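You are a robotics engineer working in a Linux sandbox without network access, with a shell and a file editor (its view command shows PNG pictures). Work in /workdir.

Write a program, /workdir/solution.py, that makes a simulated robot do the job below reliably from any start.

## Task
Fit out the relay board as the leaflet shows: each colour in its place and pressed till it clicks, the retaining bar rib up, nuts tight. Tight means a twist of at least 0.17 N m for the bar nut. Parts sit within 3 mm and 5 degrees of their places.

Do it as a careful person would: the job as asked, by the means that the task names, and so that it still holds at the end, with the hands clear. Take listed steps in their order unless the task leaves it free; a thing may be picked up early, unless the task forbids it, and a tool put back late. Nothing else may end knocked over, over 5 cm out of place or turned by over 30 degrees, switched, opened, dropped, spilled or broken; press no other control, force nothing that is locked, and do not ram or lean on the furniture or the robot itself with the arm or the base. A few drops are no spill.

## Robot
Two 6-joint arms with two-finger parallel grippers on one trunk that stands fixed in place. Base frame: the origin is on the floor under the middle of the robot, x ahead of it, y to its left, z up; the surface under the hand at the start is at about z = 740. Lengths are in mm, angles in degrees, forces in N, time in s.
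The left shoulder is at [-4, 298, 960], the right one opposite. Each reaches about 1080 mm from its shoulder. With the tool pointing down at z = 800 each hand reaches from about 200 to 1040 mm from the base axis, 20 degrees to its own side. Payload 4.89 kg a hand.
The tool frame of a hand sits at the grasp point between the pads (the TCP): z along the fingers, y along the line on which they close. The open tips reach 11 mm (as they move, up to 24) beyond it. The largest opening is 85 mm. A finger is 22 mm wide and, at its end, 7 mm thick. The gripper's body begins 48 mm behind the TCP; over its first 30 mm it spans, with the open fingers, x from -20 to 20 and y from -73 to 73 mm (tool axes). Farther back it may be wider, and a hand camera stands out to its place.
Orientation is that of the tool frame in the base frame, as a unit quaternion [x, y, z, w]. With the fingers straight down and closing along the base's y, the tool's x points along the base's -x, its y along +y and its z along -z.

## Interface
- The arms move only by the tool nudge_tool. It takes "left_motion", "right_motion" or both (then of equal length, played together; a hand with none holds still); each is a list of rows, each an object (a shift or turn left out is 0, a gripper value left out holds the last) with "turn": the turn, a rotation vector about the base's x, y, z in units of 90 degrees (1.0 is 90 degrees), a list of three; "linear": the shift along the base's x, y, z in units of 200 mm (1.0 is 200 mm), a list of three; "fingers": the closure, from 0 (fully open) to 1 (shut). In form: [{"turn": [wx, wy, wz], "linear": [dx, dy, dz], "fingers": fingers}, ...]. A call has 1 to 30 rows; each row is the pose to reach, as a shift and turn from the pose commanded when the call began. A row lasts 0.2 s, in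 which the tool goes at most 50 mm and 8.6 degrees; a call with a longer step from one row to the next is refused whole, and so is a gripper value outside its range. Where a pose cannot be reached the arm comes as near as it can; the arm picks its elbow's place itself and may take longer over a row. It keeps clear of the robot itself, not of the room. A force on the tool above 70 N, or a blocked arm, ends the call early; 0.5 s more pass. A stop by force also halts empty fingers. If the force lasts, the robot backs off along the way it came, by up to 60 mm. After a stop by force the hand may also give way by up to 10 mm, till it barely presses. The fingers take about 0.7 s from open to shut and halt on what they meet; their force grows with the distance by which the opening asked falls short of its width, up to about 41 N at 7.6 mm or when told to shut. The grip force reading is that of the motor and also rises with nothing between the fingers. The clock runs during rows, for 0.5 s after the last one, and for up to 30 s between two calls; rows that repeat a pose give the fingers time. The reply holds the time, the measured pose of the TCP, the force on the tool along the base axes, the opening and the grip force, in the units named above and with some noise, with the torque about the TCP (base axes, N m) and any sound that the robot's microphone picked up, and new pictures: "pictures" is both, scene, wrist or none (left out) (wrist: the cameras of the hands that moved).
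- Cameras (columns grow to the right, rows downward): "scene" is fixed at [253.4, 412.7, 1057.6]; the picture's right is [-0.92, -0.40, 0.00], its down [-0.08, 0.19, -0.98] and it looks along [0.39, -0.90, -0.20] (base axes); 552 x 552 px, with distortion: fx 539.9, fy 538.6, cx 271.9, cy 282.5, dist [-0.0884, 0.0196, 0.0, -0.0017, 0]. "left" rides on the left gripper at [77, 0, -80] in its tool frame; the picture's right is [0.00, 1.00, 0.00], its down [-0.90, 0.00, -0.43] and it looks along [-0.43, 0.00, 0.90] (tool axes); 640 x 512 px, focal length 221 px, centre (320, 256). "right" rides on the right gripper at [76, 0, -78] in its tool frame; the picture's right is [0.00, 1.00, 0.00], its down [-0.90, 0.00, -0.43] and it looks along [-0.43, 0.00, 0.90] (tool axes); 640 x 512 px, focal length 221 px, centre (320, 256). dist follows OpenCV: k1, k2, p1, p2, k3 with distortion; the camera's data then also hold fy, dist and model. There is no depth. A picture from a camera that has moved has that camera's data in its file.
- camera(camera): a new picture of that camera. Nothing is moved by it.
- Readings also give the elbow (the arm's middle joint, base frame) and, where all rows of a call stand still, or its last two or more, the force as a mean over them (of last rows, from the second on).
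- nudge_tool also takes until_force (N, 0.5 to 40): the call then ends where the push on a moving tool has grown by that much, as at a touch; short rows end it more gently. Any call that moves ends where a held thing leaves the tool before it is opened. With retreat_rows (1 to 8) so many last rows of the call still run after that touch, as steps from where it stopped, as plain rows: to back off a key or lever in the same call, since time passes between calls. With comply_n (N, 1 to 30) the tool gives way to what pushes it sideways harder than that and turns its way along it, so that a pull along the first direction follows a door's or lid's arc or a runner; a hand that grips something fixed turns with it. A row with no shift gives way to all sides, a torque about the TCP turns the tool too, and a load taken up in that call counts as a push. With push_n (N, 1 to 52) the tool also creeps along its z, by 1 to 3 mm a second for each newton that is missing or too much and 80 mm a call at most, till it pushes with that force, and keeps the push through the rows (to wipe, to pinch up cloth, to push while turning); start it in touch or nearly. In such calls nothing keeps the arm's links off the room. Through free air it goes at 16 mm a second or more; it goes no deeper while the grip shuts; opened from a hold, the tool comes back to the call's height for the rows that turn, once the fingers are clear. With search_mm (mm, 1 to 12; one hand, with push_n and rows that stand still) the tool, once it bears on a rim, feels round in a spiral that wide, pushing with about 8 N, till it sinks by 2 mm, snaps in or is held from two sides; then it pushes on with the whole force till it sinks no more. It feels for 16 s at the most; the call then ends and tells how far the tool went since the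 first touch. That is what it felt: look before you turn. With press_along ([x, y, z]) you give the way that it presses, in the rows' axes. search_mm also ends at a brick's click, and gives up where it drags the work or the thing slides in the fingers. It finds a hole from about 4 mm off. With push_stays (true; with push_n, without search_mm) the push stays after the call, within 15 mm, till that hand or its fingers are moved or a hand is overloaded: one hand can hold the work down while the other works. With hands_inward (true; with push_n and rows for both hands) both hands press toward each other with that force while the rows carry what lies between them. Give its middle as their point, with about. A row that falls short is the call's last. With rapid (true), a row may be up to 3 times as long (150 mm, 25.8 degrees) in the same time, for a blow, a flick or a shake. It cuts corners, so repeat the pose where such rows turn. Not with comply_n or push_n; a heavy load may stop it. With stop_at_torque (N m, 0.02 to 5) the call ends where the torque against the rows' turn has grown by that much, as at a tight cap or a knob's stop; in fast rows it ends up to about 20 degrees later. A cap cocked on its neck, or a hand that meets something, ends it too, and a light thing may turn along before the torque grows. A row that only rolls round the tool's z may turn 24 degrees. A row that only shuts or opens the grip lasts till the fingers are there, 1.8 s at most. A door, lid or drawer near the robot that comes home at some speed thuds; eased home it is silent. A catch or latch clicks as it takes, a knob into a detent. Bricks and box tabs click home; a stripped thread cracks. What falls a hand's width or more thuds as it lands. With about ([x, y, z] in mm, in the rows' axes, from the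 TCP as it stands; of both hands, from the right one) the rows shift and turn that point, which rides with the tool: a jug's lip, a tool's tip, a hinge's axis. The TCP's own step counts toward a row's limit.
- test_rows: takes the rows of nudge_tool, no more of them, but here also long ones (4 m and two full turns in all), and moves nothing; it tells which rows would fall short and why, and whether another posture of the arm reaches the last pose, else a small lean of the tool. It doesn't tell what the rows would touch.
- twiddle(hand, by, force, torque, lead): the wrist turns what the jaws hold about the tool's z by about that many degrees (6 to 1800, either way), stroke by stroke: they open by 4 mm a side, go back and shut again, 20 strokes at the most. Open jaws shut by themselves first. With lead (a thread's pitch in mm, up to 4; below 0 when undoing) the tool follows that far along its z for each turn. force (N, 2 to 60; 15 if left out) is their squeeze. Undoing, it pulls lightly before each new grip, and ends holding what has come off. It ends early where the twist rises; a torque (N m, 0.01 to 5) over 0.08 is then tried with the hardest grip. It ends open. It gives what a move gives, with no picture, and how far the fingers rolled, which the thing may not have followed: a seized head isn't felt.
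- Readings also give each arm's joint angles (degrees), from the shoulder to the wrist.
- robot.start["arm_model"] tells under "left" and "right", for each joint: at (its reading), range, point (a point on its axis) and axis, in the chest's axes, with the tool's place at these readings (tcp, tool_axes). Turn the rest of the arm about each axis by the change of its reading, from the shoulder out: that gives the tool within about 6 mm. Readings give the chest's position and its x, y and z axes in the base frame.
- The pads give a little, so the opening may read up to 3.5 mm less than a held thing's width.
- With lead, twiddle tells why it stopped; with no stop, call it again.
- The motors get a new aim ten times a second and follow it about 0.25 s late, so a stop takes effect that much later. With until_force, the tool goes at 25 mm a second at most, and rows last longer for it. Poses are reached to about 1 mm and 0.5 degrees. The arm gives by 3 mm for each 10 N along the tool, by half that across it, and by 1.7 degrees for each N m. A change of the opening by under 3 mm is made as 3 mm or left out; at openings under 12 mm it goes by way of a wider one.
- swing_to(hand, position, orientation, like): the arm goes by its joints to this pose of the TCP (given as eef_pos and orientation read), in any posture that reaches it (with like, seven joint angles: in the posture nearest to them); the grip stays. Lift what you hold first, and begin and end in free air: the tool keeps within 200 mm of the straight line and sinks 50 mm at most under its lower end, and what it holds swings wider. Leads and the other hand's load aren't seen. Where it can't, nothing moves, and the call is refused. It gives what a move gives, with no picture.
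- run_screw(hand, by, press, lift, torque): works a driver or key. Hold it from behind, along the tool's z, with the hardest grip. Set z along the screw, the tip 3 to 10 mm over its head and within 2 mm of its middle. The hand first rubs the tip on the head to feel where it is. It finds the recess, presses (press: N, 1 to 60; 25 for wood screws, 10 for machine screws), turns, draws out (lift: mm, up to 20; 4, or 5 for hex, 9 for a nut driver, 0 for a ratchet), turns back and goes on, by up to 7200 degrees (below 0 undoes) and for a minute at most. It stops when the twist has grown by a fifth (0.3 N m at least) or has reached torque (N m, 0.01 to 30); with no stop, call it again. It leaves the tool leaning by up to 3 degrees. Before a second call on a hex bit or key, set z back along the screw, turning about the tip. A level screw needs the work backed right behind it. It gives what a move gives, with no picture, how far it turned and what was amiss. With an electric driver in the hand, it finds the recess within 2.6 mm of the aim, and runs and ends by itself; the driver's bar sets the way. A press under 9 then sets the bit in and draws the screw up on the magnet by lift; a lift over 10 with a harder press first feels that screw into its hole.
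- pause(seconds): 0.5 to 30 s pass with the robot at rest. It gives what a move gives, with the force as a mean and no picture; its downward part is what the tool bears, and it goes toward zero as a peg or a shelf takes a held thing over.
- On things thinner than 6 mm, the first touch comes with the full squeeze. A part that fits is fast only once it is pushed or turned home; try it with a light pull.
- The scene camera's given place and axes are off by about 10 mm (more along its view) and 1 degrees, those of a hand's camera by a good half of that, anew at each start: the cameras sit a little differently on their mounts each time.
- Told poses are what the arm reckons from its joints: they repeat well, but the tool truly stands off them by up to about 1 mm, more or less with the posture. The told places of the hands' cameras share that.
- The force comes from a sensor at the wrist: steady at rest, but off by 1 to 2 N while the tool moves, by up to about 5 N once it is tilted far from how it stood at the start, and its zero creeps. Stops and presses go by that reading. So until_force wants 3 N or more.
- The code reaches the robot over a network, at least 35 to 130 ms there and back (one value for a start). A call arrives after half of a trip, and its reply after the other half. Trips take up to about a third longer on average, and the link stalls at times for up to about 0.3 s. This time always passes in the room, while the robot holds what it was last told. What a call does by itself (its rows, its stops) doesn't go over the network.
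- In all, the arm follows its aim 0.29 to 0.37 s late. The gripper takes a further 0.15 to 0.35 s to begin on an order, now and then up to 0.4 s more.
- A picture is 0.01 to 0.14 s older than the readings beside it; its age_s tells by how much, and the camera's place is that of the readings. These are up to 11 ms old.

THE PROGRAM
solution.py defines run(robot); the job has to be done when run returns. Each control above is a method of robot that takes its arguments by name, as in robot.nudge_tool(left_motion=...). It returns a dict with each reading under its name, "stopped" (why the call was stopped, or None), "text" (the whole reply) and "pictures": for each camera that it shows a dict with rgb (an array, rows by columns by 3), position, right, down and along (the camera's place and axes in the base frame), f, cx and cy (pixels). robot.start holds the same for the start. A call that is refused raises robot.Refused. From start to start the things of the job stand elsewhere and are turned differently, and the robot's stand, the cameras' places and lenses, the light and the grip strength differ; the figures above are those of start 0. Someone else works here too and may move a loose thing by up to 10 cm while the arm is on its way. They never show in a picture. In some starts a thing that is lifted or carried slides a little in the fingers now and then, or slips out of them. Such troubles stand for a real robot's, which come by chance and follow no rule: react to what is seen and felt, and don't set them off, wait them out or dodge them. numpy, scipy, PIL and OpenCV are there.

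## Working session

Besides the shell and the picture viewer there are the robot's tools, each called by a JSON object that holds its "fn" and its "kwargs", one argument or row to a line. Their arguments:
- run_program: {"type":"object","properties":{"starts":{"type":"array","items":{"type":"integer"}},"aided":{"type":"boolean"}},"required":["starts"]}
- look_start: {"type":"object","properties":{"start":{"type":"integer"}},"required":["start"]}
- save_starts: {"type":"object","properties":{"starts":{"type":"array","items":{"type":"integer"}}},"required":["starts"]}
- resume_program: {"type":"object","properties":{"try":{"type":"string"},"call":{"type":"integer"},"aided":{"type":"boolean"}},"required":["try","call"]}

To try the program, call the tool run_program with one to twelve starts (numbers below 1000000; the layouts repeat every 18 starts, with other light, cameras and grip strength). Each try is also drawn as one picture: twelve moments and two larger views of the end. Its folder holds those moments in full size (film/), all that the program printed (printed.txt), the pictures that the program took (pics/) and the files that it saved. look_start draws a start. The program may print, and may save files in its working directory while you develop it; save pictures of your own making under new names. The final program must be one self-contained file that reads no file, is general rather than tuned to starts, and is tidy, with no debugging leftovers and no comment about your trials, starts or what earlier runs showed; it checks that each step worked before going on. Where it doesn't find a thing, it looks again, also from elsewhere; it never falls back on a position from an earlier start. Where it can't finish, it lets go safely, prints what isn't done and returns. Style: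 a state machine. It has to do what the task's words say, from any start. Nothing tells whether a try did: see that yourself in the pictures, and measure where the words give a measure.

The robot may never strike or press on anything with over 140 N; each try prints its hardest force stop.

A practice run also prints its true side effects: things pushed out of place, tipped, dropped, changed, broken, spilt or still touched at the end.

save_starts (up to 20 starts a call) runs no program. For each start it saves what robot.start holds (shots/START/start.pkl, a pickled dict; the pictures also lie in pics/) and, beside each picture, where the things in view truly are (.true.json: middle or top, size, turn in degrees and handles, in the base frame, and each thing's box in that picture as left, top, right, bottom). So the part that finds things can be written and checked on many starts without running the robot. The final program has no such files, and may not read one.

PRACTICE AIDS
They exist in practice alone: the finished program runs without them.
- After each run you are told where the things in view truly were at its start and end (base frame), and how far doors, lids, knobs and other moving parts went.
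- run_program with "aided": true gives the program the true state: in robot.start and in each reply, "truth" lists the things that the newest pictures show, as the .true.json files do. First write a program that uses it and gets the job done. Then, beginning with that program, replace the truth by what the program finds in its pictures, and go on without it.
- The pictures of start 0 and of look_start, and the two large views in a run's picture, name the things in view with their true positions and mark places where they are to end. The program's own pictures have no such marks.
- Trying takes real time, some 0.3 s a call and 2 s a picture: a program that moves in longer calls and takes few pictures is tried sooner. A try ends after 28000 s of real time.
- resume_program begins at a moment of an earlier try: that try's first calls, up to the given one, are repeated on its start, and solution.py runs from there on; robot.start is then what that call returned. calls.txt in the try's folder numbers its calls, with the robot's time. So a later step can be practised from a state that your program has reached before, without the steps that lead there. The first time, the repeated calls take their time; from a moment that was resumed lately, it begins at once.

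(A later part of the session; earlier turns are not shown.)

```bash
cd /workdir; cat dev/src/10_geometry.py dev/src/20_arm.py dev/src/30_view.py
```

```text
"""Fit out the relay board as its leaflet shows.

One arm does the job and the other is parked.  The board is found first and serves to calibrate
the hand camera.  The table is then surveyed, and a state machine takes the leaflet's steps in
their order: look at the part, stand it up on a free spot if it needs that, take it from above,
fit it, and check the result.  Lengths are in mm and angles in degrees; poses are 4 x 4 matrices.
"""
import collections
import functools
import itertools
import math
from dataclasses import dataclass, field, replace
from typing import NamedTuple

import cv2
import numpy as np
from scipy import ndimage
from scipy.optimize import least_squares
from scipy.spatial.transform import Rotation


# ---------------------------------------------------------------------------------- geometry

X, Y, Z = np.eye(3)


class Trouble(Exception):
    """A step did not work."""


def shift(x=0.0, y=0.0, z=0.0):
    """Pure translations; the arguments broadcast."""
    offset = np.stack(np.broadcast_arrays(x, y, z), -1)
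    pose = np.tile(np.eye(4), offset.shape[:-1] + (1, 1))
    pose[..., :3, 3] = offset
    return pose


def spin(vector):
    """Pure rotations from rotation vectors."""
    vector = np.asarray(vector, float)
    pose = np.tile(np.eye(4), vector.shape[:-1] + (1, 1))
    matrix = Rotation.from_rotvec(vector.reshape(-1, 3), degrees=True).as_matrix()
    pose[..., :3, :3] = matrix.reshape(vector.shape[:-1] + (3, 3))
    return pose


def turn(axis, angle):
    """Pure rotations about one axis; the angle broadcasts."""
    return spin(np.asarray(angle, float)[..., None] * axis)


def frame(x_axis, y_axis, z_axis, origin):
    pose = shift(*np.moveaxis(np.asarray(origin, float), -1, 0))
    pose[..., :3, :3] = np.stack([x_axis, y_axis, z_axis], -1)
    return pose


def invert(pose):
    return np.linalg.inv(pose)


def place(pose, points):
    """Points (n x 3) carried by one pose or by a stack of poses."""
    return points @ np.swapaxes(pose[..., :3, :3], -1, -2) + pose[..., None, :3, 3]


def origin(pose):
    return pose[..., :3, 3]


def heading(pose):
    return np.degrees(np.arctan2(pose[..., 1, 0], pose[..., 0, 0]))


def turn_between(first, second):
    """The rotation vector that leads from one pose to the other."""
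    return Rotation.from_matrix(second[:3, :3] @ first[:3, :3].T).as_rotvec(degrees=True)


def wrap(angle):
    return (angle + 180) % 360 - 180


def length(vectors):
    return np.linalg.norm(vectors, axis=-1)


def unit(vectors):
    return vectors / np.maximum(length(vectors)[..., None], 1e-9)


def dot(first, second):
    return (first * second).sum(-1)


def grid(*axes):
    """Every combination of the given values, as one array for each axis."""
    return [axis.ravel() for axis in np.meshgrid(*axes, indexing='ij')]


def rectangle(half_x, half_y, z=0.0):
    return np.array([[-half_x, -half_y, z], [half_x, -half_y, z],
                     [half_x, half_y, z], [-half_x, half_y, z]])


def circle(radius, z=0.0, sides=20):
    angles = np.arange(sides) * 2 * np.pi / sides
    return np.c_[radius * np.cos(angles), radius * np.sin(angles), np.full(sides, z)]


def skin(first, second, spacing):
    """Points all over the convex solid that lies between two matching outlines."""
    def line(a, b):
        return np.linspace(a, b, math.ceil(length(b - a).max() / spacing) + 1)

    patches = [line(line(first[k - 1], first[k]), np.linspace(
        second[k - 1], second[k], len(line(first[k - 1], first[k])))) for k in range(len(first))]
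    for outline in (first, second):
        rim = np.vstack([line(outline[k - 1], outline[k]) for k in range(len(outline))])
        patches.append(line(rim, np.broadcast_to(outline.mean(0), rim.shape)))
    points = np.vstack([patch.reshape(-1, 3) for patch in patches])
    return points[np.unique(np.round(points / (0.6 * spacing)), axis=0, return_index=True)[1]]


DOWN = turn(Y, 180.0)


# -------------------------------------------------------------------------------------- arms

FULL_OPENING = 85.0
SHOULDER_BULK = ((0, 153), (260, 230))   # balls that the wrist keeps out of: how far down, and radius


def tip_reach(opening):
    """How far the fingertips reach beyond the TCP; the fingers ride on 57.5 mm links."""
    return math.sqrt(57.5 ** 2 - (opening / 2 - 5.7) ** 2) - 33.2


def finger_solids(opening):
    """The pads and their backs, each as the two outlines that it lies between."""
    inner, tip = opening / 2, tip_reach(opening)

    def section(half_x, near, far, z):
        return rectangle(half_x, (far - near) / 2, z) + Y * (inner + (near + far) / 2)

    solids = [(section(11, 0, 7.5, tip), section(11, 0, 7.5, tip - 38)),
              (section(8, 5, 8, tip - 14), section(13.5, 2, 20, tip - 42))]
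    return solids + [(a * [1, -1, 1], b * [1, -1, 1]) for a, b in solids]


def body_solids(opening):
    """The finger links, the gripper's body and the plug of its lead."""
    inner, tip = opening / 2, tip_reach(opening)
    link = (rectangle(19.5, 15.5, tip - 41) + Y * (inner + 16.5), rectangle(19.5, 30, -90) + Y * 39)
    return [link, (link[0] * [1, -1, 1], link[1] * [1, -1, 1]),
            (rectangle(20, 30, -48), rectangle(30, 36, -78)),
            (circle(39, -78, 12), circle(40, -150, 12)),
            (rectangle(14, 15, -82) - 43 * X, rectangle(14, 15, -122) - 43 * X)]


def camera_solid():
    """The hand camera's case, with room for how differently it may sit."""
    seat = shift(77, 0, -80) @ turn(Y, -25.5)
    return place(seat, rectangle(15, 15, 2)), place(seat, rectangle(15, 15, -38))


@functools.cache
def hand_points(opening):
    """Points all over the fingers, and all over the rest of the hand."""
    return (np.vstack([skin(*solid, 2.5) for solid in finger_solids(opening)]),
            np.vstack([skin(*solid, 8.0) for solid in body_solids(opening) + [camera_solid()]]))


class Arm:
    """One arm: its kinematics, its last readings and its motion."""

    def __init__(self, robot, hand):
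        self.robot, self.hand = robot, hand
        model = robot.start['arm_model'][hand]
        points, axes = np.array(model['point']), np.array(model['axis'])
        self.chest = frame(*np.array(robot.start['chest axes']), robot.start['chest position'])
        self.side = 1.0 if hand == 'right' else -1.0
        self.shoulder = place(self.chest, points[:1])[0]
        self.upper_arm = length(np.cross(points[3] - points[1], axes[1]))
        self.forearm = length(np.cross(points[4] - points[3], axes[1]))
        self.wrist_width = (points[5] - points[4]) @ axes[1]
        self.wrist_length = length(np.cross(points[6] - points[5], axes[6]))
        self.tool_length = (np.array(model['tcp']) - points[5]) @ np.array(model['tool_axes'][2])
        self.offset = (points[5] - points[0]) @ axes[1]
        self.limits = np.array(model['range'])[[0, 1, 3, 4, 5, 6]] + [3.0, -3.0]
        self.limits[2, 0], self.limits[4] = -20.0, (22.0, 146.0)
        self.missed = []         # poses that the arm has fallen short of
        self.heard_snap = False
        self.read(robot.start)
        picture = robot.start['pictures'][hand]
        camera = frame(picture['right'], picture['down'], picture['along'], picture['position'])
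        self.told_mount = invert(self.pose) @ camera
        self.mount = self.told_mount.copy()

    # readings

    def read(self, reply):
        self.reply = reply
        self.pose = shift(*reply[self.hand + '_eef_pos'])
        self.pose[:3, :3] = Rotation.from_quat(reply[self.hand + '_orientation']).as_matrix()
        self.opening = reply[self.hand + '_opening']
        self.heard_snap |= any(line.startswith('heard') and 'snap' in line
                               for line in reply.get('text', '').splitlines())
        return reply

    def view(self):
        """The hand camera's picture in the last reply."""
        picture = self.reply['pictures'][self.hand]
        axes = np.c_[picture['right'], picture['down'], picture['along']]
        tool = self.pose.copy()
        tool[:3, :3] = Rotation.from_matrix(axes @ self.told_mount[:3, :3].T).as_matrix()
        return View(picture, tool, self.mount, self.opening)

    # kinematics

    def wrist_axes(self, position, direction):
        """The wrist's centre, the axis of the pitch joints and the axis of joint 5."""
        centre = position - self.tool_length * direction
        out = centre - self.shoulder
        radius = np.maximum(length(out[..., :2]), abs(self.offset) + 1)
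        bearing = np.arctan2(out[..., 1], out[..., 0]) - np.arcsin(self.offset / radius)
        pitch_axis = np.stack([-np.sin(bearing), np.cos(bearing), 0 * bearing], -1)
        return centre, pitch_axis, unit(np.cross(pitch_axis, direction))

    def solve(self, pose, slack=0.0):
        """Joint angles, whether the arm can take them, and points along the links.  Poses that are
        only passed through are given some slack, so that there is a way back from any pose."""
        direction = pose[..., :3, 2]
        centre, pitch_axis, back = self.wrist_axes(origin(pose), direction)
        ahead = np.cross(pitch_axis, Z)
        wrist_2 = centre + self.wrist_length * back
        wrist_1 = wrist_2 - self.wrist_width * pitch_axis
        out, up = dot(wrist_1 - self.shoulder, ahead), (wrist_1 - self.shoulder)[..., 2]
        cosine = (out ** 2 + up ** 2 - self.upper_arm ** 2 - self.forearm ** 2) / (
            2 * self.upper_arm * self.forearm)
        bend = np.arccos(np.clip(cosine, -1, 1))
        lift = np.arctan2(out, up) - np.arctan2(
            self.forearm * np.sin(bend), self.upper_arm + self.forearm * np.cos(bend))
        roll = np.arctan2(dot(np.cross(back, pose[..., :3, 0]), direction),
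                          dot(back, pose[..., :3, 0]))
        joints = np.degrees(np.stack([
            self.side * np.arctan2(ahead[..., 1], ahead[..., 0]), lift, bend,
            lift + bend + np.arctan2(-back[..., 2], -dot(back, ahead)),
            np.arccos(np.clip(self.side * dot(pitch_axis, direction), -1, 1)),
            self.side * roll], -1))
        elbow = wrist_1 - self.forearm * (np.sin(lift + bend)[..., None] * ahead
                                          + np.cos(lift + bend)[..., None] * Z)
        ends = [(elbow, wrist_1 + 25 * unit(wrist_1 - elbow), 9),
                (wrist_1 - 45 * self.side * pitch_axis, wrist_2, 5),
                (wrist_2 + 30 * back, centre - 10 * back, 5),
                (centre - 45 * direction, centre + 70 * direction, 4)]
        links = np.concatenate([np.linspace(*link, axis=-2) for link in ends], -2)
        good = (((joints > self.limits[:, 0] - slack) & (joints < self.limits[:, 1] + slack)).all(-1)
                & (np.hypot(out, up) < self.upper_arm + self.forearm - 1 + slack))
        for drop, radius in SHOULDER_BULK:
            good &= length(links[..., 9:, :] - self.shoulder + drop * Z).min(-1) > radius - slack
        for missed in () if slack else self.missed:
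            good &= (abs(pose - missed)[..., :3, :] > [0.2, 0.2, 0.2, 40]).any((-1, -2))
        return joints, good, links

    def blend(self, first, second, fractions):
        """Poses between two poses: straight for the TCP, and even for the last joint."""
        t = np.asarray(fractions, float)[:, None]
        position = origin(first) * (1 - t) + origin(second) * t
        axis = np.cross(first[:3, 2], second[:3, 2])
        angle = math.degrees(math.atan2(length(axis), first[:3, 2] @ second[:3, 2]))
        direction = turn(unit(axis), angle * t[:, 0])[:, :3, :3] @ first[:3, 2]
        rolls = self.solve(np.array([first, second]))[0][:, 5]
        roll = np.radians(self.side * (rolls[0] * (1 - t) + rolls[1] * t))
        back = self.wrist_axes(position, direction)[2]
        x_axis = np.cos(roll) * back + np.sin(roll) * np.cross(direction, back)
        return frame(x_axis, np.cross(direction, x_axis), direction, position)

    def trace(self, first, second, step, angle=7.5):
        """The poses after the first up to the second, in steps no longer than those given."""
        fine = self.blend(first, second, np.linspace(0, 1, 13))
        sweep = 12 * max(length(turn_between(a, b)) for a, b in zip(fine, fine[1:]))
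        count = max(math.ceil(max(length(origin(second) - origin(first)) / step, sweep / angle)), 1)
        return self.blend(first, second, np.arange(1, count + 1) / count)

    # motion

    def call(self, poses, fingers=None, **options):
        """One call of nudge_tool; the poses count from the pose that was last read."""
        rows = [{'linear': ((origin(pose) - origin(self.pose)) / 200).tolist(),
                 'turn': (turn_between(self.pose, pose) / 90).tolist()} for pose in poses]
        if fingers is not None:
            rows = [dict(row, fingers=fingers) for row in rows]
        return self.read(self.robot.nudge_tool(**{self.hand + '_motion': rows}, **options))

    def make_sure_of(self, pose):
        if length(origin(self.pose) - origin(pose)) > 9 or length(turn_between(self.pose, pose)) > 6:
            self.missed.append(pose)
            raise Trouble('a move fell short')

    def follow(self, poses, opening=None, look=False):
        """Go through poses, a row for each.  With look, come to rest and return a view."""
        poses = list(poses) + [poses[-1]] * (2 if look else 0)
        fingers = None if opening is None else closure(opening)
        while poses:
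            count = len(poses) if len(poses) <= 23 else min(22, len(poses) - 4)
            batch, poses = poses[:count], poses[count:]
            options = {'pictures': 'wrist'} if look and not poses else {}
            reply = self.call(batch, fingers, **options)
            if reply['stopped']:
                raise Trouble('a move was stopped: ' + reply['stopped'])
            self.make_sure_of(batch[-1])
        return self.view() if look else None

    def move(self, pose, step=12.0, **options):
        """A straight move."""
        return self.follow(self.trace(self.pose, pose, step), **options)

    def set_fingers(self, opening):
        self.call([self.pose] * 3, closure(opening))

    def feel(self, pose, step, force):
        """Go toward a pose until something is met, and tell whether that happened."""
        poses = self.trace(self.pose, pose, max(step, length(origin(pose) - origin(self.pose)) / 29))
        stop = self.call(poses, until_force=force)['stopped']
        if stop and 'force on the tool changed' not in stop:
            raise Trouble('a move was stopped: ' + stop)
        if not stop:
            self.make_sure_of(pose)
        return bool(stop)

    def feel_round(self, width, force):
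        """Feel round in a spiral for the way in, and follow it down till a force bears."""
        self.call([self.pose] * 5, push_n=force, press_along=[0, 0, -1], search_mm=width)

    def twiddle(self, angle, torque, lead):
        """Turn a nut stroke by stroke.  Tell whether the twist rose to the torque, and how far it went."""
        reply = self.read(self.robot.twiddle(hand=self.hand, by=angle, force=15, torque=torque, lead=lead))
        return 'rose to the torque' in (reply['stopped'] or ''), reply.get('fingers rolled', 0.0)


def closure(opening):
    return float(np.interp(opening, [0, 17.1, 27.9, 42, 63.9, FULL_OPENING],
                           [1, 0.8, 0.67, 0.5, 0.25, 0]))


# ------------------------------------------------------------------------------------- views

def sample(image, pixels, fill=0.0):
    """An image's values at fractional pixels of any shape."""
    flat = pixels.reshape(-1, 2).astype(np.float32)
    padded = np.pad(flat, ((0, 1024 - len(flat) % 1024), (0, 0))).reshape(-1, 1024, 2)
    values = cv2.remap(image, padded, None, cv2.INTER_LINEAR, borderValue=(fill,) * 4)
    return values.reshape(-1, *image.shape[2:])[:len(flat)].reshape(
        pixels.shape[:-1] + image.shape[2:])


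def fill_hull(image, pixels, value):
    """Paint the convex hull of fractional pixels."""
    hull = cv2.convexHull(np.round(np.clip(pixels, -5000, 5000) * 16).astype(np.int32))
    cv2.fillConvexPoly(image, hull, value, cv2.LINE_8, 4)


def disc(radius):
    size = 2 * int(round(radius)) + 1
    return cv2.getStructuringElement(cv2.MORPH_ELLIPSE, (size, size))


class View:
    """A picture from a hand camera, with the pose of the tool that carried it."""

    def __init__(self, picture, tool, mount, opening, palette=None):
        self.pixels = np.asarray(picture['rgb'], np.uint8)
        self.focal = picture['f']
        self.centre = np.array([picture['cx'], picture['cy']]) - 0.5
        self.tool, self.opening, self.palette = tool, opening, palette
        self.ranges = None
        self.set_mount(mount)

    def set_mount(self, mount):
        """Place the camera on the tool, and work out which pixels the hand leaves free."""
        self.camera = self.tool @ mount
        self.eye = origin(self.camera)
        hand = np.zeros(self.pixels.shape[:2], np.uint8)
        for solid in finger_solids(self.opening) + body_solids(self.opening):
            fill_hull(hand, self.project(place(self.tool, np.vstack(solid))), 1)
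        self.free = 1 - cv2.dilate(hand, disc(4)).astype(np.float32)

    def project(self, points, camera=None):
        camera = self.camera if camera is None else camera
        local = (points - origin(camera)) @ camera[:3, :3]
        return self.focal * local[..., :2] / np.maximum(local[..., 2:], 1.0) + self.centre

    def hide_behind(self, things):
        """From now on nothing is seen in or behind these things.  Each is a shape, its pose, and
        whether what lies before it is to be left out as well."""
        ranges, rays = np.full(self.free.shape, 1e4, np.float32), self.rays
        for shape, pose, wholly in things:
            patch = np.zeros(self.free.shape, np.uint8)
            fill_hull(patch, self.project(place(pose, shape.corners)), 1)
            local = place(invert(pose), np.vstack([self.eye, self.eye + rays[patch > 0]]))
            depth = shape.cast(local[0], local[1:])[0]
            depth[np.isfinite(depth) & wholly] = 1
            ranges[patch > 0] = np.minimum(ranges[patch > 0], np.where(depth > 0, depth, 1e4))
        self.ranges = cv2.erode(ranges, disc(1)) - 2

    def sees(self, points):
        pixels = self.project(points)
        seen = sample(self.free, pixels) > 0.99
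        if self.ranges is not None:
            seen &= length(points - self.eye) < sample(self.ranges, np.round(pixels))
        return seen

    @property
    def rays(self):
        """The direction in which each pixel looks."""
        rows, columns = np.indices(self.free.shape, np.float32)
        local = np.stack([columns - self.centre[0], rows - self.centre[1], 0 * rows + self.focal], -1)
        return unit(local) @ self.camera[:3, :3].T

    @property
    def rgb(self):
        return self.pixels.astype(np.float32)

    @property
    def smooth(self):
        return cv2.GaussianBlur(self.rgb, (0, 0), 0.7)

    @functools.lru_cache(6)
    def tones(self):
        """The picture on a scale on which edges count alike in light and in shade."""
        tones = np.sqrt(self.smooth / self.palette.white + 0.02)
        return 2.5 * tones - 1.5 * tones.mean(-1, keepdims=True)

    @functools.lru_cache(24)
    def likeness(self, colour):
        return self.palette.likeness(self.smooth, colour).astype(np.float32)

    @functools.lru_cache(6)
    def part_maps(self, colour):
        """How much each pixel looks like a colour, and how little like the table."""
        return cv2.merge([self.likeness(colour), 1 - self.likeness('table')])
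```

```bash
cd /workdir; cat dev/src/40_board.py dev/src/45_colour.py dev/src/50_parts.py dev/src/52_fit.py
```

```text
# ------------------------------------------------------------------------------------- board
# The board's frame lies on the middle of its face, with x toward the relays and y to the left.

TABLE_LEVEL = 740.0      # as told; it is measured before anything is taken
BOARD_HEIGHT = 14.0
BOARD_HALF = (77.0, 130.0)
CIRCUIT_HALF = (70.0, 118.0)
RIM_HEIGHT, RIM_WIDTH = 6.5, 3.2
RIM_REFLECTION = 4.0     # the rims seem to reach this far into the glossy face
STUD_HEIGHT = 62.0
STUDS = [np.array([42.2, y, 0.0]) for y in (108.0, -108.0)]


@dataclass
class Socket:
    name: str
    centre: np.ndarray
    half: tuple


SOCKETS = [Socket(f'{letter}{k + 1}', np.array([x, ((count - 1) / 2 - k) * pitch, 0]), half)
           for letter, count, x, pitch, half in (('K', 4, 42.2, 48.0, (15.0, 11.9)),
                                                 ('F', 3, -4.7, 55.0, (8.1, 13.0)),
                                                 ('X', 4, -47.4, 52.0, (8.8, 13.2)))
           for k in range(count)]


def guess_board(views, middle, span, level, cell, ruled_out=()):
    """The likeliest pose of the board, and how well its green face matches there."""
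    steps = np.arange(-span, span + 1, cell)
    points = np.stack(np.meshgrid(middle[0] + steps, middle[1] + steps, [level]), -1)[:, :, 0]
    total, seen = 0.0, 0.0
    for view in views:
        pixels = view.project(points)
        red, green, blue = np.moveaxis(sample(view.rgb, pixels), -1, 0)
        weight = sample(view.free, pixels) * (green > 30) / length(points - view.eye) ** 4
        total, seen = total + weight * (green - (red + blue) / 2) / (green + 10), seen + weight
    greenness = total / np.maximum(seen, 1e-20)
    greenness[seen == 0] = np.median(greenness[seen > 0])
    greenness = np.clip(greenness, -0.05, 0.5).astype(np.float32)
    half = int(160 / cell)
    best = np.full(greenness.shape, -1.0)
    best_angle = np.zeros(greenness.shape)
    for angle in np.arange(-180.0, 180.0, cell):
        pattern = np.full((2 * half + 1,) * 2, 0.13, np.float32)
        layers = [(rectangle(*BOARD_HALF), 0.0), (rectangle(*CIRCUIT_HALF), 0.35)]
        for socket in SOCKETS:
            layers += [(rectangle(*socket.half) + socket.centre, 0.0),
                       (rectangle(*np.subtract(socket.half, 4.5)) + socket.centre, 0.3)]
        for outline, value in layers:
            fill_hull(pattern, place(turn(Z, angle), outline)[:, :2] / cell + half, value)
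        padded = np.pad(greenness, half, constant_values=np.median(greenness))
        match = cv2.matchTemplate(padded, cv2.GaussianBlur(pattern, (0, 0), 1.0),
                                  cv2.TM_CCOEFF_NORMED)
        best_angle[match > best] = angle
        best = np.maximum(best, match)
    for spot in ruled_out:
        best[length(points - spot) < 100] = -1
    index = np.unravel_index(best.argmax(), best.shape)
    return shift(*points[index]) @ turn(Z, best_angle[index]), best[index]


def match_socket(view, board, socket, reach):
    """The pixel of an empty socket's middle, and how well the picture matches there."""
    pose, fine = board @ shift(*socket.centre), 6
    inner = np.subtract(socket.half, RIM_WIDTH)
    rings = [place(pose, rectangle(*half, z)) for half in (socket.half, inner)
             for z in (-RIM_REFLECTION, RIM_HEIGHT)]
    pixels = view.project(np.array(rings))
    low = np.floor(pixels.min((0, 1))).astype(int) - 3
    size = np.ceil(pixels.max((0, 1))).astype(int) + 4 - low
    window = (slice(low[1] - reach, low[1] + size[1] + reach),
              slice(low[0] - reach, low[0] + size[0] + reach))
    if (low < reach).any() or (low + size + reach > view.free.shape[::-1]).any() \
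            or view.free[window].min() < 1:
        return None, 0.0
    outer_foot, outer_top, inner_foot, inner_top = (pixels - low + 0.5) * fine - 0.5
    pattern = np.ones(size[::-1] * fine, np.float32)
    for first, second, shade in ((outer_foot, outer_top, 0.0), (inner_foot, inner_top, 0.0),
                                 (outer_top, inner_top, 0.4)):
        for k in range(4):
            fill_hull(pattern, np.array([first[k - 1], first[k], second[k], second[k - 1]]), shade)
    pattern = cv2.GaussianBlur(cv2.resize(pattern, size, interpolation=cv2.INTER_AREA), (0, 0), 1.2)
    match = cv2.matchTemplate(np.float32(view.pixels[window][..., 1]), pattern, cv2.TM_CCOEFF_NORMED)
    row, column = np.unravel_index(match.argmax(), match.shape)
    if not (0 < row < 2 * reach and 0 < column < 2 * reach):
        return None, 0.0
    peak = [at + 0.5 * (before - after) / (before - 2 * top + after) for at, (before, top, after)
            in ((column, match[row, column - 1:column + 2]), (row, match[row - 1:row + 2, column]))]
    return view.project(origin(pose) + Z * RIM_HEIGHT / 2) + peak - reach, match.max()


def socket_sightings(view, board, reach):
    """The empty sockets that a view shows well: their middles on the board, and their pixels."""
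    matches = [(socket, *match_socket(view, board, socket, reach)) for socket in SOCKETS]
    good = [(socket.centre + Z * RIM_HEIGHT / 2, pixel) for socket, pixel, quality in matches
            if quality > 0.6]
    return np.reshape([g[0] for g in good], (-1, 3)), np.reshape([g[1] for g in good], (-1, 2))


def board_in_view(view, board, reach=7):
    """The board's pose as one view has it, and on how many sockets that rests."""
    for reach in (reach, 3):
        points, pixels = socket_sightings(view, board, reach)
        if len(points) < 4:
            return board, 0

        def moved(change, start=board):
            return start @ shift(*change[:3]) @ turn(Z, change[3])

        fit = least_squares(lambda c: (view.project(place(moved(c), points)) - pixels).ravel(),
                            np.zeros(4), loss='cauchy', f_scale=0.7)
        board = moved(fit.x)
    return board, int((length(fit.fun.reshape(-1, 2)) < 1.5).sum())


def board_near(view, board):
    """The same where the board's place is known only roughly, and its turn not at all."""
    guess, _ = guess_board([view], origin(board), 190, origin(board)[2], 2.0)
    return best_fit(board_in_view(view, guess @ turn(Z, angle)) for angle in (0, 180))


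def calibrate(views, boards, mount, level=None):
    """The camera's mount and the board's pose that agree best with all views of the sockets,
    and with the board's level if that has been felt."""
    board, start = boards[0], mount
    for _ in range(3):
        sightings = [socket_sightings(view, own, 3) for view, own in zip(views, boards)]

        def moved(change, mount=mount, board=board):
            return (mount @ shift(*change[:3]) @ spin(change[3:6]),
                    board @ shift(*change[6:9]) @ turn(Z, change[9]))

        def errors(change):
            seat, pose = moved(change)
            misses = [(view.project(place(pose, points), view.tool @ seat) - pixels).ravel()
                      for view, (points, pixels) in zip(views, sightings)]
            felt = np.full(30, 0.0 if level is None else origin(pose)[2] - level)
            return np.concatenate(misses + [(origin(seat) - origin(start)) / 40, felt])

        fit = least_squares(errors, np.zeros(10), loss='soft_l1', f_scale=0.4)
        mount, board = moved(fit.x)
        for view in views:
            view.set_mount(mount)
        boards = [board] * len(views)
    return mount, board


# ----------------------------------------------------------------------------------- colours

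HUES = {'red': 3.0, 'brown': 22.0, 'orange': 24.0, 'yellow': 45.0, 'green': 110.0, 'blue': 221.0}
TABLE_COLOUR = np.array([0.878, 1.0, 0.905])


def ramp(value, zero, one):
    return np.clip((value - zero) / (one - zero), 0, 1)


def chroma(rgb):
    """Hue and colourfulness as a complex number; glare changes neither."""
    red, green, blue = np.moveaxis(rgb, -1, 0)
    return red - (green + blue) / 2 + 0.866j * (green - blue)


class Palette:
    """Tells colours apart in the light of the day, which the table round the board shows."""

    def __init__(self, views, board):
        x, y = grid(np.arange(-200.0, 170, 8), np.arange(-300.0, 300, 8))
        points = place(board, np.c_[x, y, 0 * x - BOARD_HEIGHT][(abs(x) > 95) | (abs(y) > 150)])
        table = np.median(np.vstack([sample(view.rgb, view.project(points[view.sees(points)]))
                                     for view in views]), 0)
        self.white = (table / TABLE_COLOUR).astype(np.float32)

    def likeness(self, rgb, colour):
        """How much each pixel looks like a colour, from 0 to 1."""
        rgb = rgb / self.white
        light, colourful = rgb.mean(-1), chroma(rgb)
        tint = colourful / (light + 0.01)
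        noise = 0.008 / (light + 0.02)
        if colour == 'table':
            off = abs(tint - chroma(TABLE_COLOUR) / TABLE_COLOUR.mean())
            return ramp(off - noise, 0.075, 0.035) * ramp(light, 0.22, 0.36)
        if colour == 'white':
            return ramp(abs(tint - (0.065 + 0.085j)), 0.095, 0.05) * ramp(light, 0.35, 0.55)
        if colour not in HUES:
            dark, bright = {'black': (-1, 0.72), 'grey': (0.5, 1.7), 'metal': (0.35, 9)}[colour]
            return (ramp(abs(tint) - noise, 0.08, 0.035) * ramp(light - dark, 0, 0.15)
                    * ramp(bright - light, 0, 0.15))
        off = abs(wrap(np.degrees(np.angle(colourful)) - HUES[colour]))
        like = ramp(off, 15, 8) * ramp(abs(tint), 0.17, 0.28)
        vivid = ramp(np.maximum(abs(tint) / 0.85, abs(colourful) / 0.66), 0.88, 1.1)
        return like * {'orange': vivid, 'brown': 1 - vivid}.get(colour, 1)


# ------------------------------------------------------------------------------------- parts
# A part's frame lies on the middle of its underside as it is fitted: z up, and y across its
# wide side.

def prism(outline, low, high):
    return outline + Z * low, outline + Z * high


class Shape:
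    """Convex solids, each either in the part's own colour or in some other."""

    def __init__(self, own, other=()):
        self.solids = list(own) + list(other)
        self.own = np.arange(len(self.solids)) < len(own)
        self.corners = np.vstack([np.vstack(solid) for solid in self.solids])
        self.middle = (self.corners.min(0) + self.corners.max(0)) / 2
        self.radius = length(self.corners - self.middle).max()
        self.planes, edges = [], []
        for low, high in self.solids:
            outward = unit(np.cross(np.roll(low, -1, 0) - low, Z))
            self.planes.append((np.vstack([outward, -Z, Z]),
                                np.r_[dot(outward, low), -low[0, 2], high[0, 2]]))
            for k in range(len(low)):
                for a, b, faces in ((low[k - 1], low[k], (outward[k - 1], -Z)),
                                    (high[k - 1], high[k], (outward[k - 1], Z)),
                                    (low[k], high[k], (outward[k - 1], outward[k]))):
                    count = round(length(b - a) / max(2.0, self.radius / 30))
                    edges += [(a + (b - a) * (n + 0.5) / count, unit(b - a), *faces)
                              for n in range(count)]
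        self.edges = np.array(edges)
        self.surface = np.vstack([skin(*solid, 3.0) for solid in self.solids])
        self.probes = np.vstack([self.corners, self.surface[::len(self.surface) // 60]])

    def cast(self, eye, points):
        """Where the rays from an eye through points first meet the shape (1 is at the point),
        and which solid they meet."""
        depths = []
        for normals, offsets in self.planes:
            rate = (points - eye) @ normals.T + 1e-9
            reach = (offsets - normals @ eye) / rate
            enter = np.where(rate < 0, reach, -np.inf).max(1)
            depths.append(np.where(enter < np.where(rate > 0, reach, np.inf).min(1), enter, np.inf))
        return np.min(depths, 0), np.argmin(depths, 0)

    def visible_edges(self, eye):
        """Points on the outline and on the sharp edges that an eye sees, and their directions."""
        points, along, first, second = np.moveaxis(self.edges, 1, 0)
        facing = np.array([dot(eye - points, first), dot(eye - points, second)]) > 0
        drawn = (facing[0] != facing[1]) | facing.all(0) & (dot(first, second) < 0.5)
        drawn[drawn] = self.cast(eye, points[drawn])[0] > 1 - 0.4 / length(eye - self.middle)
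        return points[drawn], along[drawn]


@dataclass(eq=False)
class Kind:
    name: str
    shape: Shape
    size: tuple          # width along x and y of what the fingers hold, and the height of its top
    grip_from: float     # the height at which that begins
    tips: float          # the height of the fingertips on it while it is fitted
    rating: float        # what a true sighting of it is rated at the least
    round: bool = False
    reversible: bool = False

    def middle(self, pose):
        return place(pose, self.shape.middle[None])[..., 0, :]

    def rests(self):
        """The poses in which it can rest on a level face, with its middle over the origin, and
        for each the turn after which it looks the same."""
        ways = [(X, 0, 180), (Y, -90, 360), (X, 90, 360), (X, 180, 180)]
        if self.round:
            ways = [(X, 0, 0), (Y, -90, 180)] if self.reversible else [(X, 0, 0), ways[1], (X, 180, 0)]
        return [(self.standing(turn(axis, angle)), period) for axis, angle, period in ways]

    def standing(self, attitude):
        """Its pose in an attitude, with its middle over the origin and its lowest corner level with that."""
        pose = attitude @ shift(*-self.shape.middle)
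        return shift(z=-place(pose, self.shape.corners)[:, 2].min()) @ pose

    def turns(self):
        """The turns about its own z after which it looks the same."""
        return turn(Z, np.arange(0.0, 360, 15 if self.round else 180))

    def readings(self, pose):
        """The poses that a sighting may stand for: either end of a reversible part is a top."""
        if not self.reversible:
            return [pose]
        ways = [pose, pose @ shift(z=self.size[2]) @ turn(X, 180)]
        return sorted((way for way in ways if way[2, 2] > -0.6), key=lambda way: -way[2, 2])


def block(width, depth, low, high):
    return prism(rectangle(width / 2, depth / 2), low, high)


def hole(diameter, depth, x=0.0):
    return prism(circle(diameter / 2, sides=8) + X * x, -0.05, depth + 0.05)


PLATE_THICKNESS = 5.0
RELAY = Kind('relay', Shape([block(21, 28, 7, 40.5)], [block(17, 23.5, 0, 7)]),
             size=(21.0, 28.0, 40.5), grip_from=7.0, tips=19.0, rating=1.08)
FUSE = Kind('fuse', Shape([block(13, 25, 7, 26.5)], [block(9.5, 20, 0, 7)]),
            size=(13.0, 25.0, 26.5), grip_from=7.0, tips=12.0, rating=1.0)
TERMINAL = Kind('terminal', Shape([block(16, 23, 7, 23.5), block(11, 20, 0, 7)],
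                                  [block(11.1, 15, 1, 6), block(3.4, 19, 23, 23.55)]),
                size=(16.0, 23.0, 23.5), grip_from=7.0, tips=11.0, rating=0.85)
PILLAR = Kind('pillar', Shape([prism(circle(8), 0, 45)], [hole(6.6, 45)]),
              size=(16.0, 16.0, 45.0), grip_from=0.0, tips=24.0, rating=0.95, round=True, reversible=True)
NUT = Kind('nut', Shape([prism(circle(12.2), 5, 16), prism(circle(8), 0, 5)], [hole(5.4, 16)]),
           size=(24.4, 24.4, 16.0), grip_from=5.0, tips=3.0, rating=0.8, round=True)
BAR = Kind('bar', Shape([block(240, 24, 0, PLATE_THICKNESS), block(140, 14, PLATE_THICKNESS, 14)],
                        [hole(8, PLATE_THICKNESS, x) for x in (-108, 108)]),
           size=(140.0, 14.0, 14.0), grip_from=PLATE_THICKNESS, tips=6.5, rating=0.85)
SLAB = Shape([prism(rectangle(*BOARD_HALF), -BOARD_HEIGHT, 0)])
BOARD_SHAPE = Shape(SLAB.solids
                    + [prism(rectangle(*s.half) + s.centre, 0, RIM_HEIGHT) for s in SOCKETS]
                    + [prism(circle(3.5, sides=8) + stud, 0, STUD_HEIGHT) for stud in STUDS])


@dataclass(eq=False)
class Step:
    """A part that the leaflet asks for, and its place on the board."""
    name: str
    kind: Kind
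    colour: str
    place: np.ndarray
    entry: float         # how far above its place it first meets the board

    def __str__(self):
        return f'{self.colour} {self.kind.name} {self.name}'


def leaflet():
    """The leaflet's steps, in their order."""
    plugs = ([(RELAY, colour) for colour in ('orange', 'blue', 'blue', 'orange')]
             + [(FUSE, colour) for colour in ('red', 'yellow', 'brown')]
             + [(TERMINAL, colour) for colour in ('green', 'green', 'grey', 'green')])
    steps = [Step('in ' + socket.name, kind, colour,
                  shift(*socket.centre) @ turn(Z, 90 * (kind is RELAY)), RIM_HEIGHT)
             for socket, (kind, colour) in zip(SOCKETS, plugs)]
    studs = list(zip(('on the left stud', 'on the right stud'), STUDS))
    steps += [Step(name, PILLAR, 'white', shift(*stud), STUD_HEIGHT) for name, stud in studs]
    level = PILLAR.size[2]
    steps += [Step('on the pillars', BAR, 'metal', shift(STUDS[0][0], 0, level) @ turn(Z, 90),
                   STUD_HEIGHT - level)]
    level += PLATE_THICKNESS
    return steps + [Step(name, NUT, 'black', shift(*stud + Z * level), STUD_HEIGHT - level)
                    for name, stud in studs]


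# ---------------------------------------------------------------------- finding parts in views

class Match:
    """Rates poses of a part against one view, by edges and by colours.  What is visible is
    worked out once, so the poses must be near the one that is given."""

    # What the part's colour, and any colour but the table's, count for: round the part, on its
    # other solids and on its own.
    COLOUR_WEIGHTS = np.array([[-1.0, -0.4], [-0.5, 1.0], [1.0, 0.0]])

    def __init__(self, view, kind, colour, pose):
        self.view, self.maps, self.tones = view, view.part_maps(colour), view.tones()
        shape = kind.shape
        eye = place(invert(pose), view.eye[None])[0]
        points, along = shape.visible_edges(eye)
        seen = view.sees(place(pose, points))
        self.edges = points[seen]
        run = (view.project(place(pose, self.edges + along[seen]))
               - view.project(place(pose, self.edges)))
        self.across = 0.8 * unit(run)[:, ::-1] * [1, -1]
        self.edge_weights = length(run) / max(length(run).sum(), 1e-9)

        ahead = unit(shape.middle - eye)
        first = unit(np.cross(ahead, np.eye(3)[abs(ahead).argmin()] if kind is not BAR else X))
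        axes = np.array([first, np.cross(ahead, first)])
        flat = (shape.corners - eye) @ axes.T * (
            length(shape.middle - eye) / ((shape.corners - eye) @ ahead))[:, None]
        steps = [np.arange(low - 5, high + 5, 2.2) for low, high in zip(flat.min(0), flat.max(0))]
        points = shape.middle + np.stack(grid(*steps), -1) @ axes
        depth, solid = shape.cast(eye, points)
        hit = np.isfinite(depth)
        points[hit] = eye + (points[hit] - eye) * depth[hit, None]
        near = ndimage.binary_dilation(hit.reshape(len(steps[0]), -1), iterations=2).ravel()
        seen = near & view.sees(place(pose, points))
        self.share = (hit & seen).sum() / hit.sum()
        self.points = points[seen]
        role = (1 * hit + (hit & shape.own[solid]))[seen]
        self.weights = self.COLOUR_WEIGHTS[role].ravel() / max((role > 0).sum(), 1)

    def edge_strength(self, poses):
        pixels = self.view.project(place(poses, self.edges))
        step = length(sample(self.tones, pixels + self.across) - sample(self.tones, pixels - self.across))
        return step / (step + 0.1) @ self.edge_weights

    def colour_fit(self, poses):
        values = sample(self.maps, self.view.project(place(poses, self.points)))
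        return values.reshape(poses.shape[:-2] + (-1,)) @ self.weights

    def __call__(self, poses):
        return self.edge_strength(poses) + 0.7 * self.colour_fit(poses)


def rate(matches, poses):
    """The mean rating of poses over several views, each by how much of the part it shows."""
    return sum(match.share * match(poses) for match in matches) / max(
        sum(match.share for match in matches), 0.3)


def refine(views, kind, colour, pose, spread, axes=np.eye(4), rounds=9, ground=None):
    """Search round a pose for the best one that rests on the ground, if that is given.  The
    spread tells how far to shift along the given axes and to turn about them."""
    random = np.random.default_rng(0)
    free = np.flatnonzero(spread)
    pivot = shift(*kind.middle(pose) - origin(axes)) @ axes
    count = 30 + 25 * len(free)

    def moved(values):
        change = np.zeros(values.shape[:-1] + (6,))
        change[..., free] = values
        return pivot @ shift(*change.T[:3]) @ spin(change[..., 3:]) @ invert(pivot) @ pose

    def merit(poses):
        gap = 0.0 if ground is None else ground.clearance(place(poses, kind.shape.probes))
        return rate(matches, poses) - 0.1 * np.maximum(-gap, 0) - 0.3 * ramp(gap, 8, 28)

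    mean, cover = np.zeros(len(free)), np.diag(np.square(spread)[free]).astype(float)
    for step in range(rounds):
        if step % 3 == 0:
            matches = [Match(view, kind, colour, moved(mean)) for view in views]
        values = np.vstack([mean, random.multivariate_normal(mean, cover, count)])
        best = values[np.argsort(-merit(moved(values)))[:count // 7]]
        cover = 0.25 * cover + 0.75 * (best - mean).T @ (best - mean) / len(best)
        mean = best.mean(0)
    return moved(mean), float(merit(moved(mean)))


def best_fit(fits):
    return max(fits, key=lambda fit: fit[1], default=(None, 0.0))


def flat_guesses(views, kind, colour, spot):
    """Poses of a part that rests flat near a spot, the best rated first."""
    x, y = grid(*[np.arange(-6.0, 7, 2)] * 2)
    guesses = []
    for rest, period in kind.rests:
        for yaw in np.arange(0, max(period, 1), 15):
            pose = shift(*spot) @ turn(Z, yaw) @ rest
            ratings = rate([Match(view, kind, colour, pose) for view in views], shift(x, y) @ pose)
            best = ratings.argmax()
            guesses.append((shift(x[best], y[best]) @ pose, ratings[best]))
    return [pose for pose, _ in sorted(guesses, key=lambda guess: -guess[1])]


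def refine_flat(views, kind, colour, pose, distance, angle, rounds=9):
    """Refine the pose of a part that rests flat."""
    turning = 0 if kind.round and abs(pose[2, 2]) > 0.9 else angle
    return refine(views, kind, colour, pose, (distance, distance, 0, 0, 0, turning), rounds=rounds)


def refine_freely(views, kind, colour, pose, distance, angle, ground, rounds=9):
    """Refine the pose of a part that may lie at any slant."""
    angles = (angle, angle / 6, angle / 6) if kind is BAR else (angle, angle, angle * (not kind.round))
    return refine(views, kind, colour, pose, (distance,) * 3 + angles, pose, rounds, ground)


def fit_flat(views, kind, colour, spot):
    """The best pose of a part that rests flat near a spot, and its rating."""
    pose, _ = best_fit(refine_flat(views[:2], kind, colour, guess, 1.5, 6, 4)
                       for guess in flat_guesses(views[:2], kind, colour, spot)[:5])
    return refine_flat(views, kind, colour, pose, 0.8, 2, 6)


def fit_freely(views, kind, colour, spot, ground):
    """The best pose of a part that lies anyhow on the ground near a spot, and its rating."""
    guesses = [guess for level in ground.levels_near(spot)
               for guess in flat_guesses(views[:3], kind, colour, np.r_[spot[:2], level])[:6]]
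    pose, _ = best_fit(refine_freely(views[:3], kind, colour, guess, 3, 13, ground) for guess in guesses)
    return refine_freely(views, kind, colour, pose, 1, 4, ground)
```

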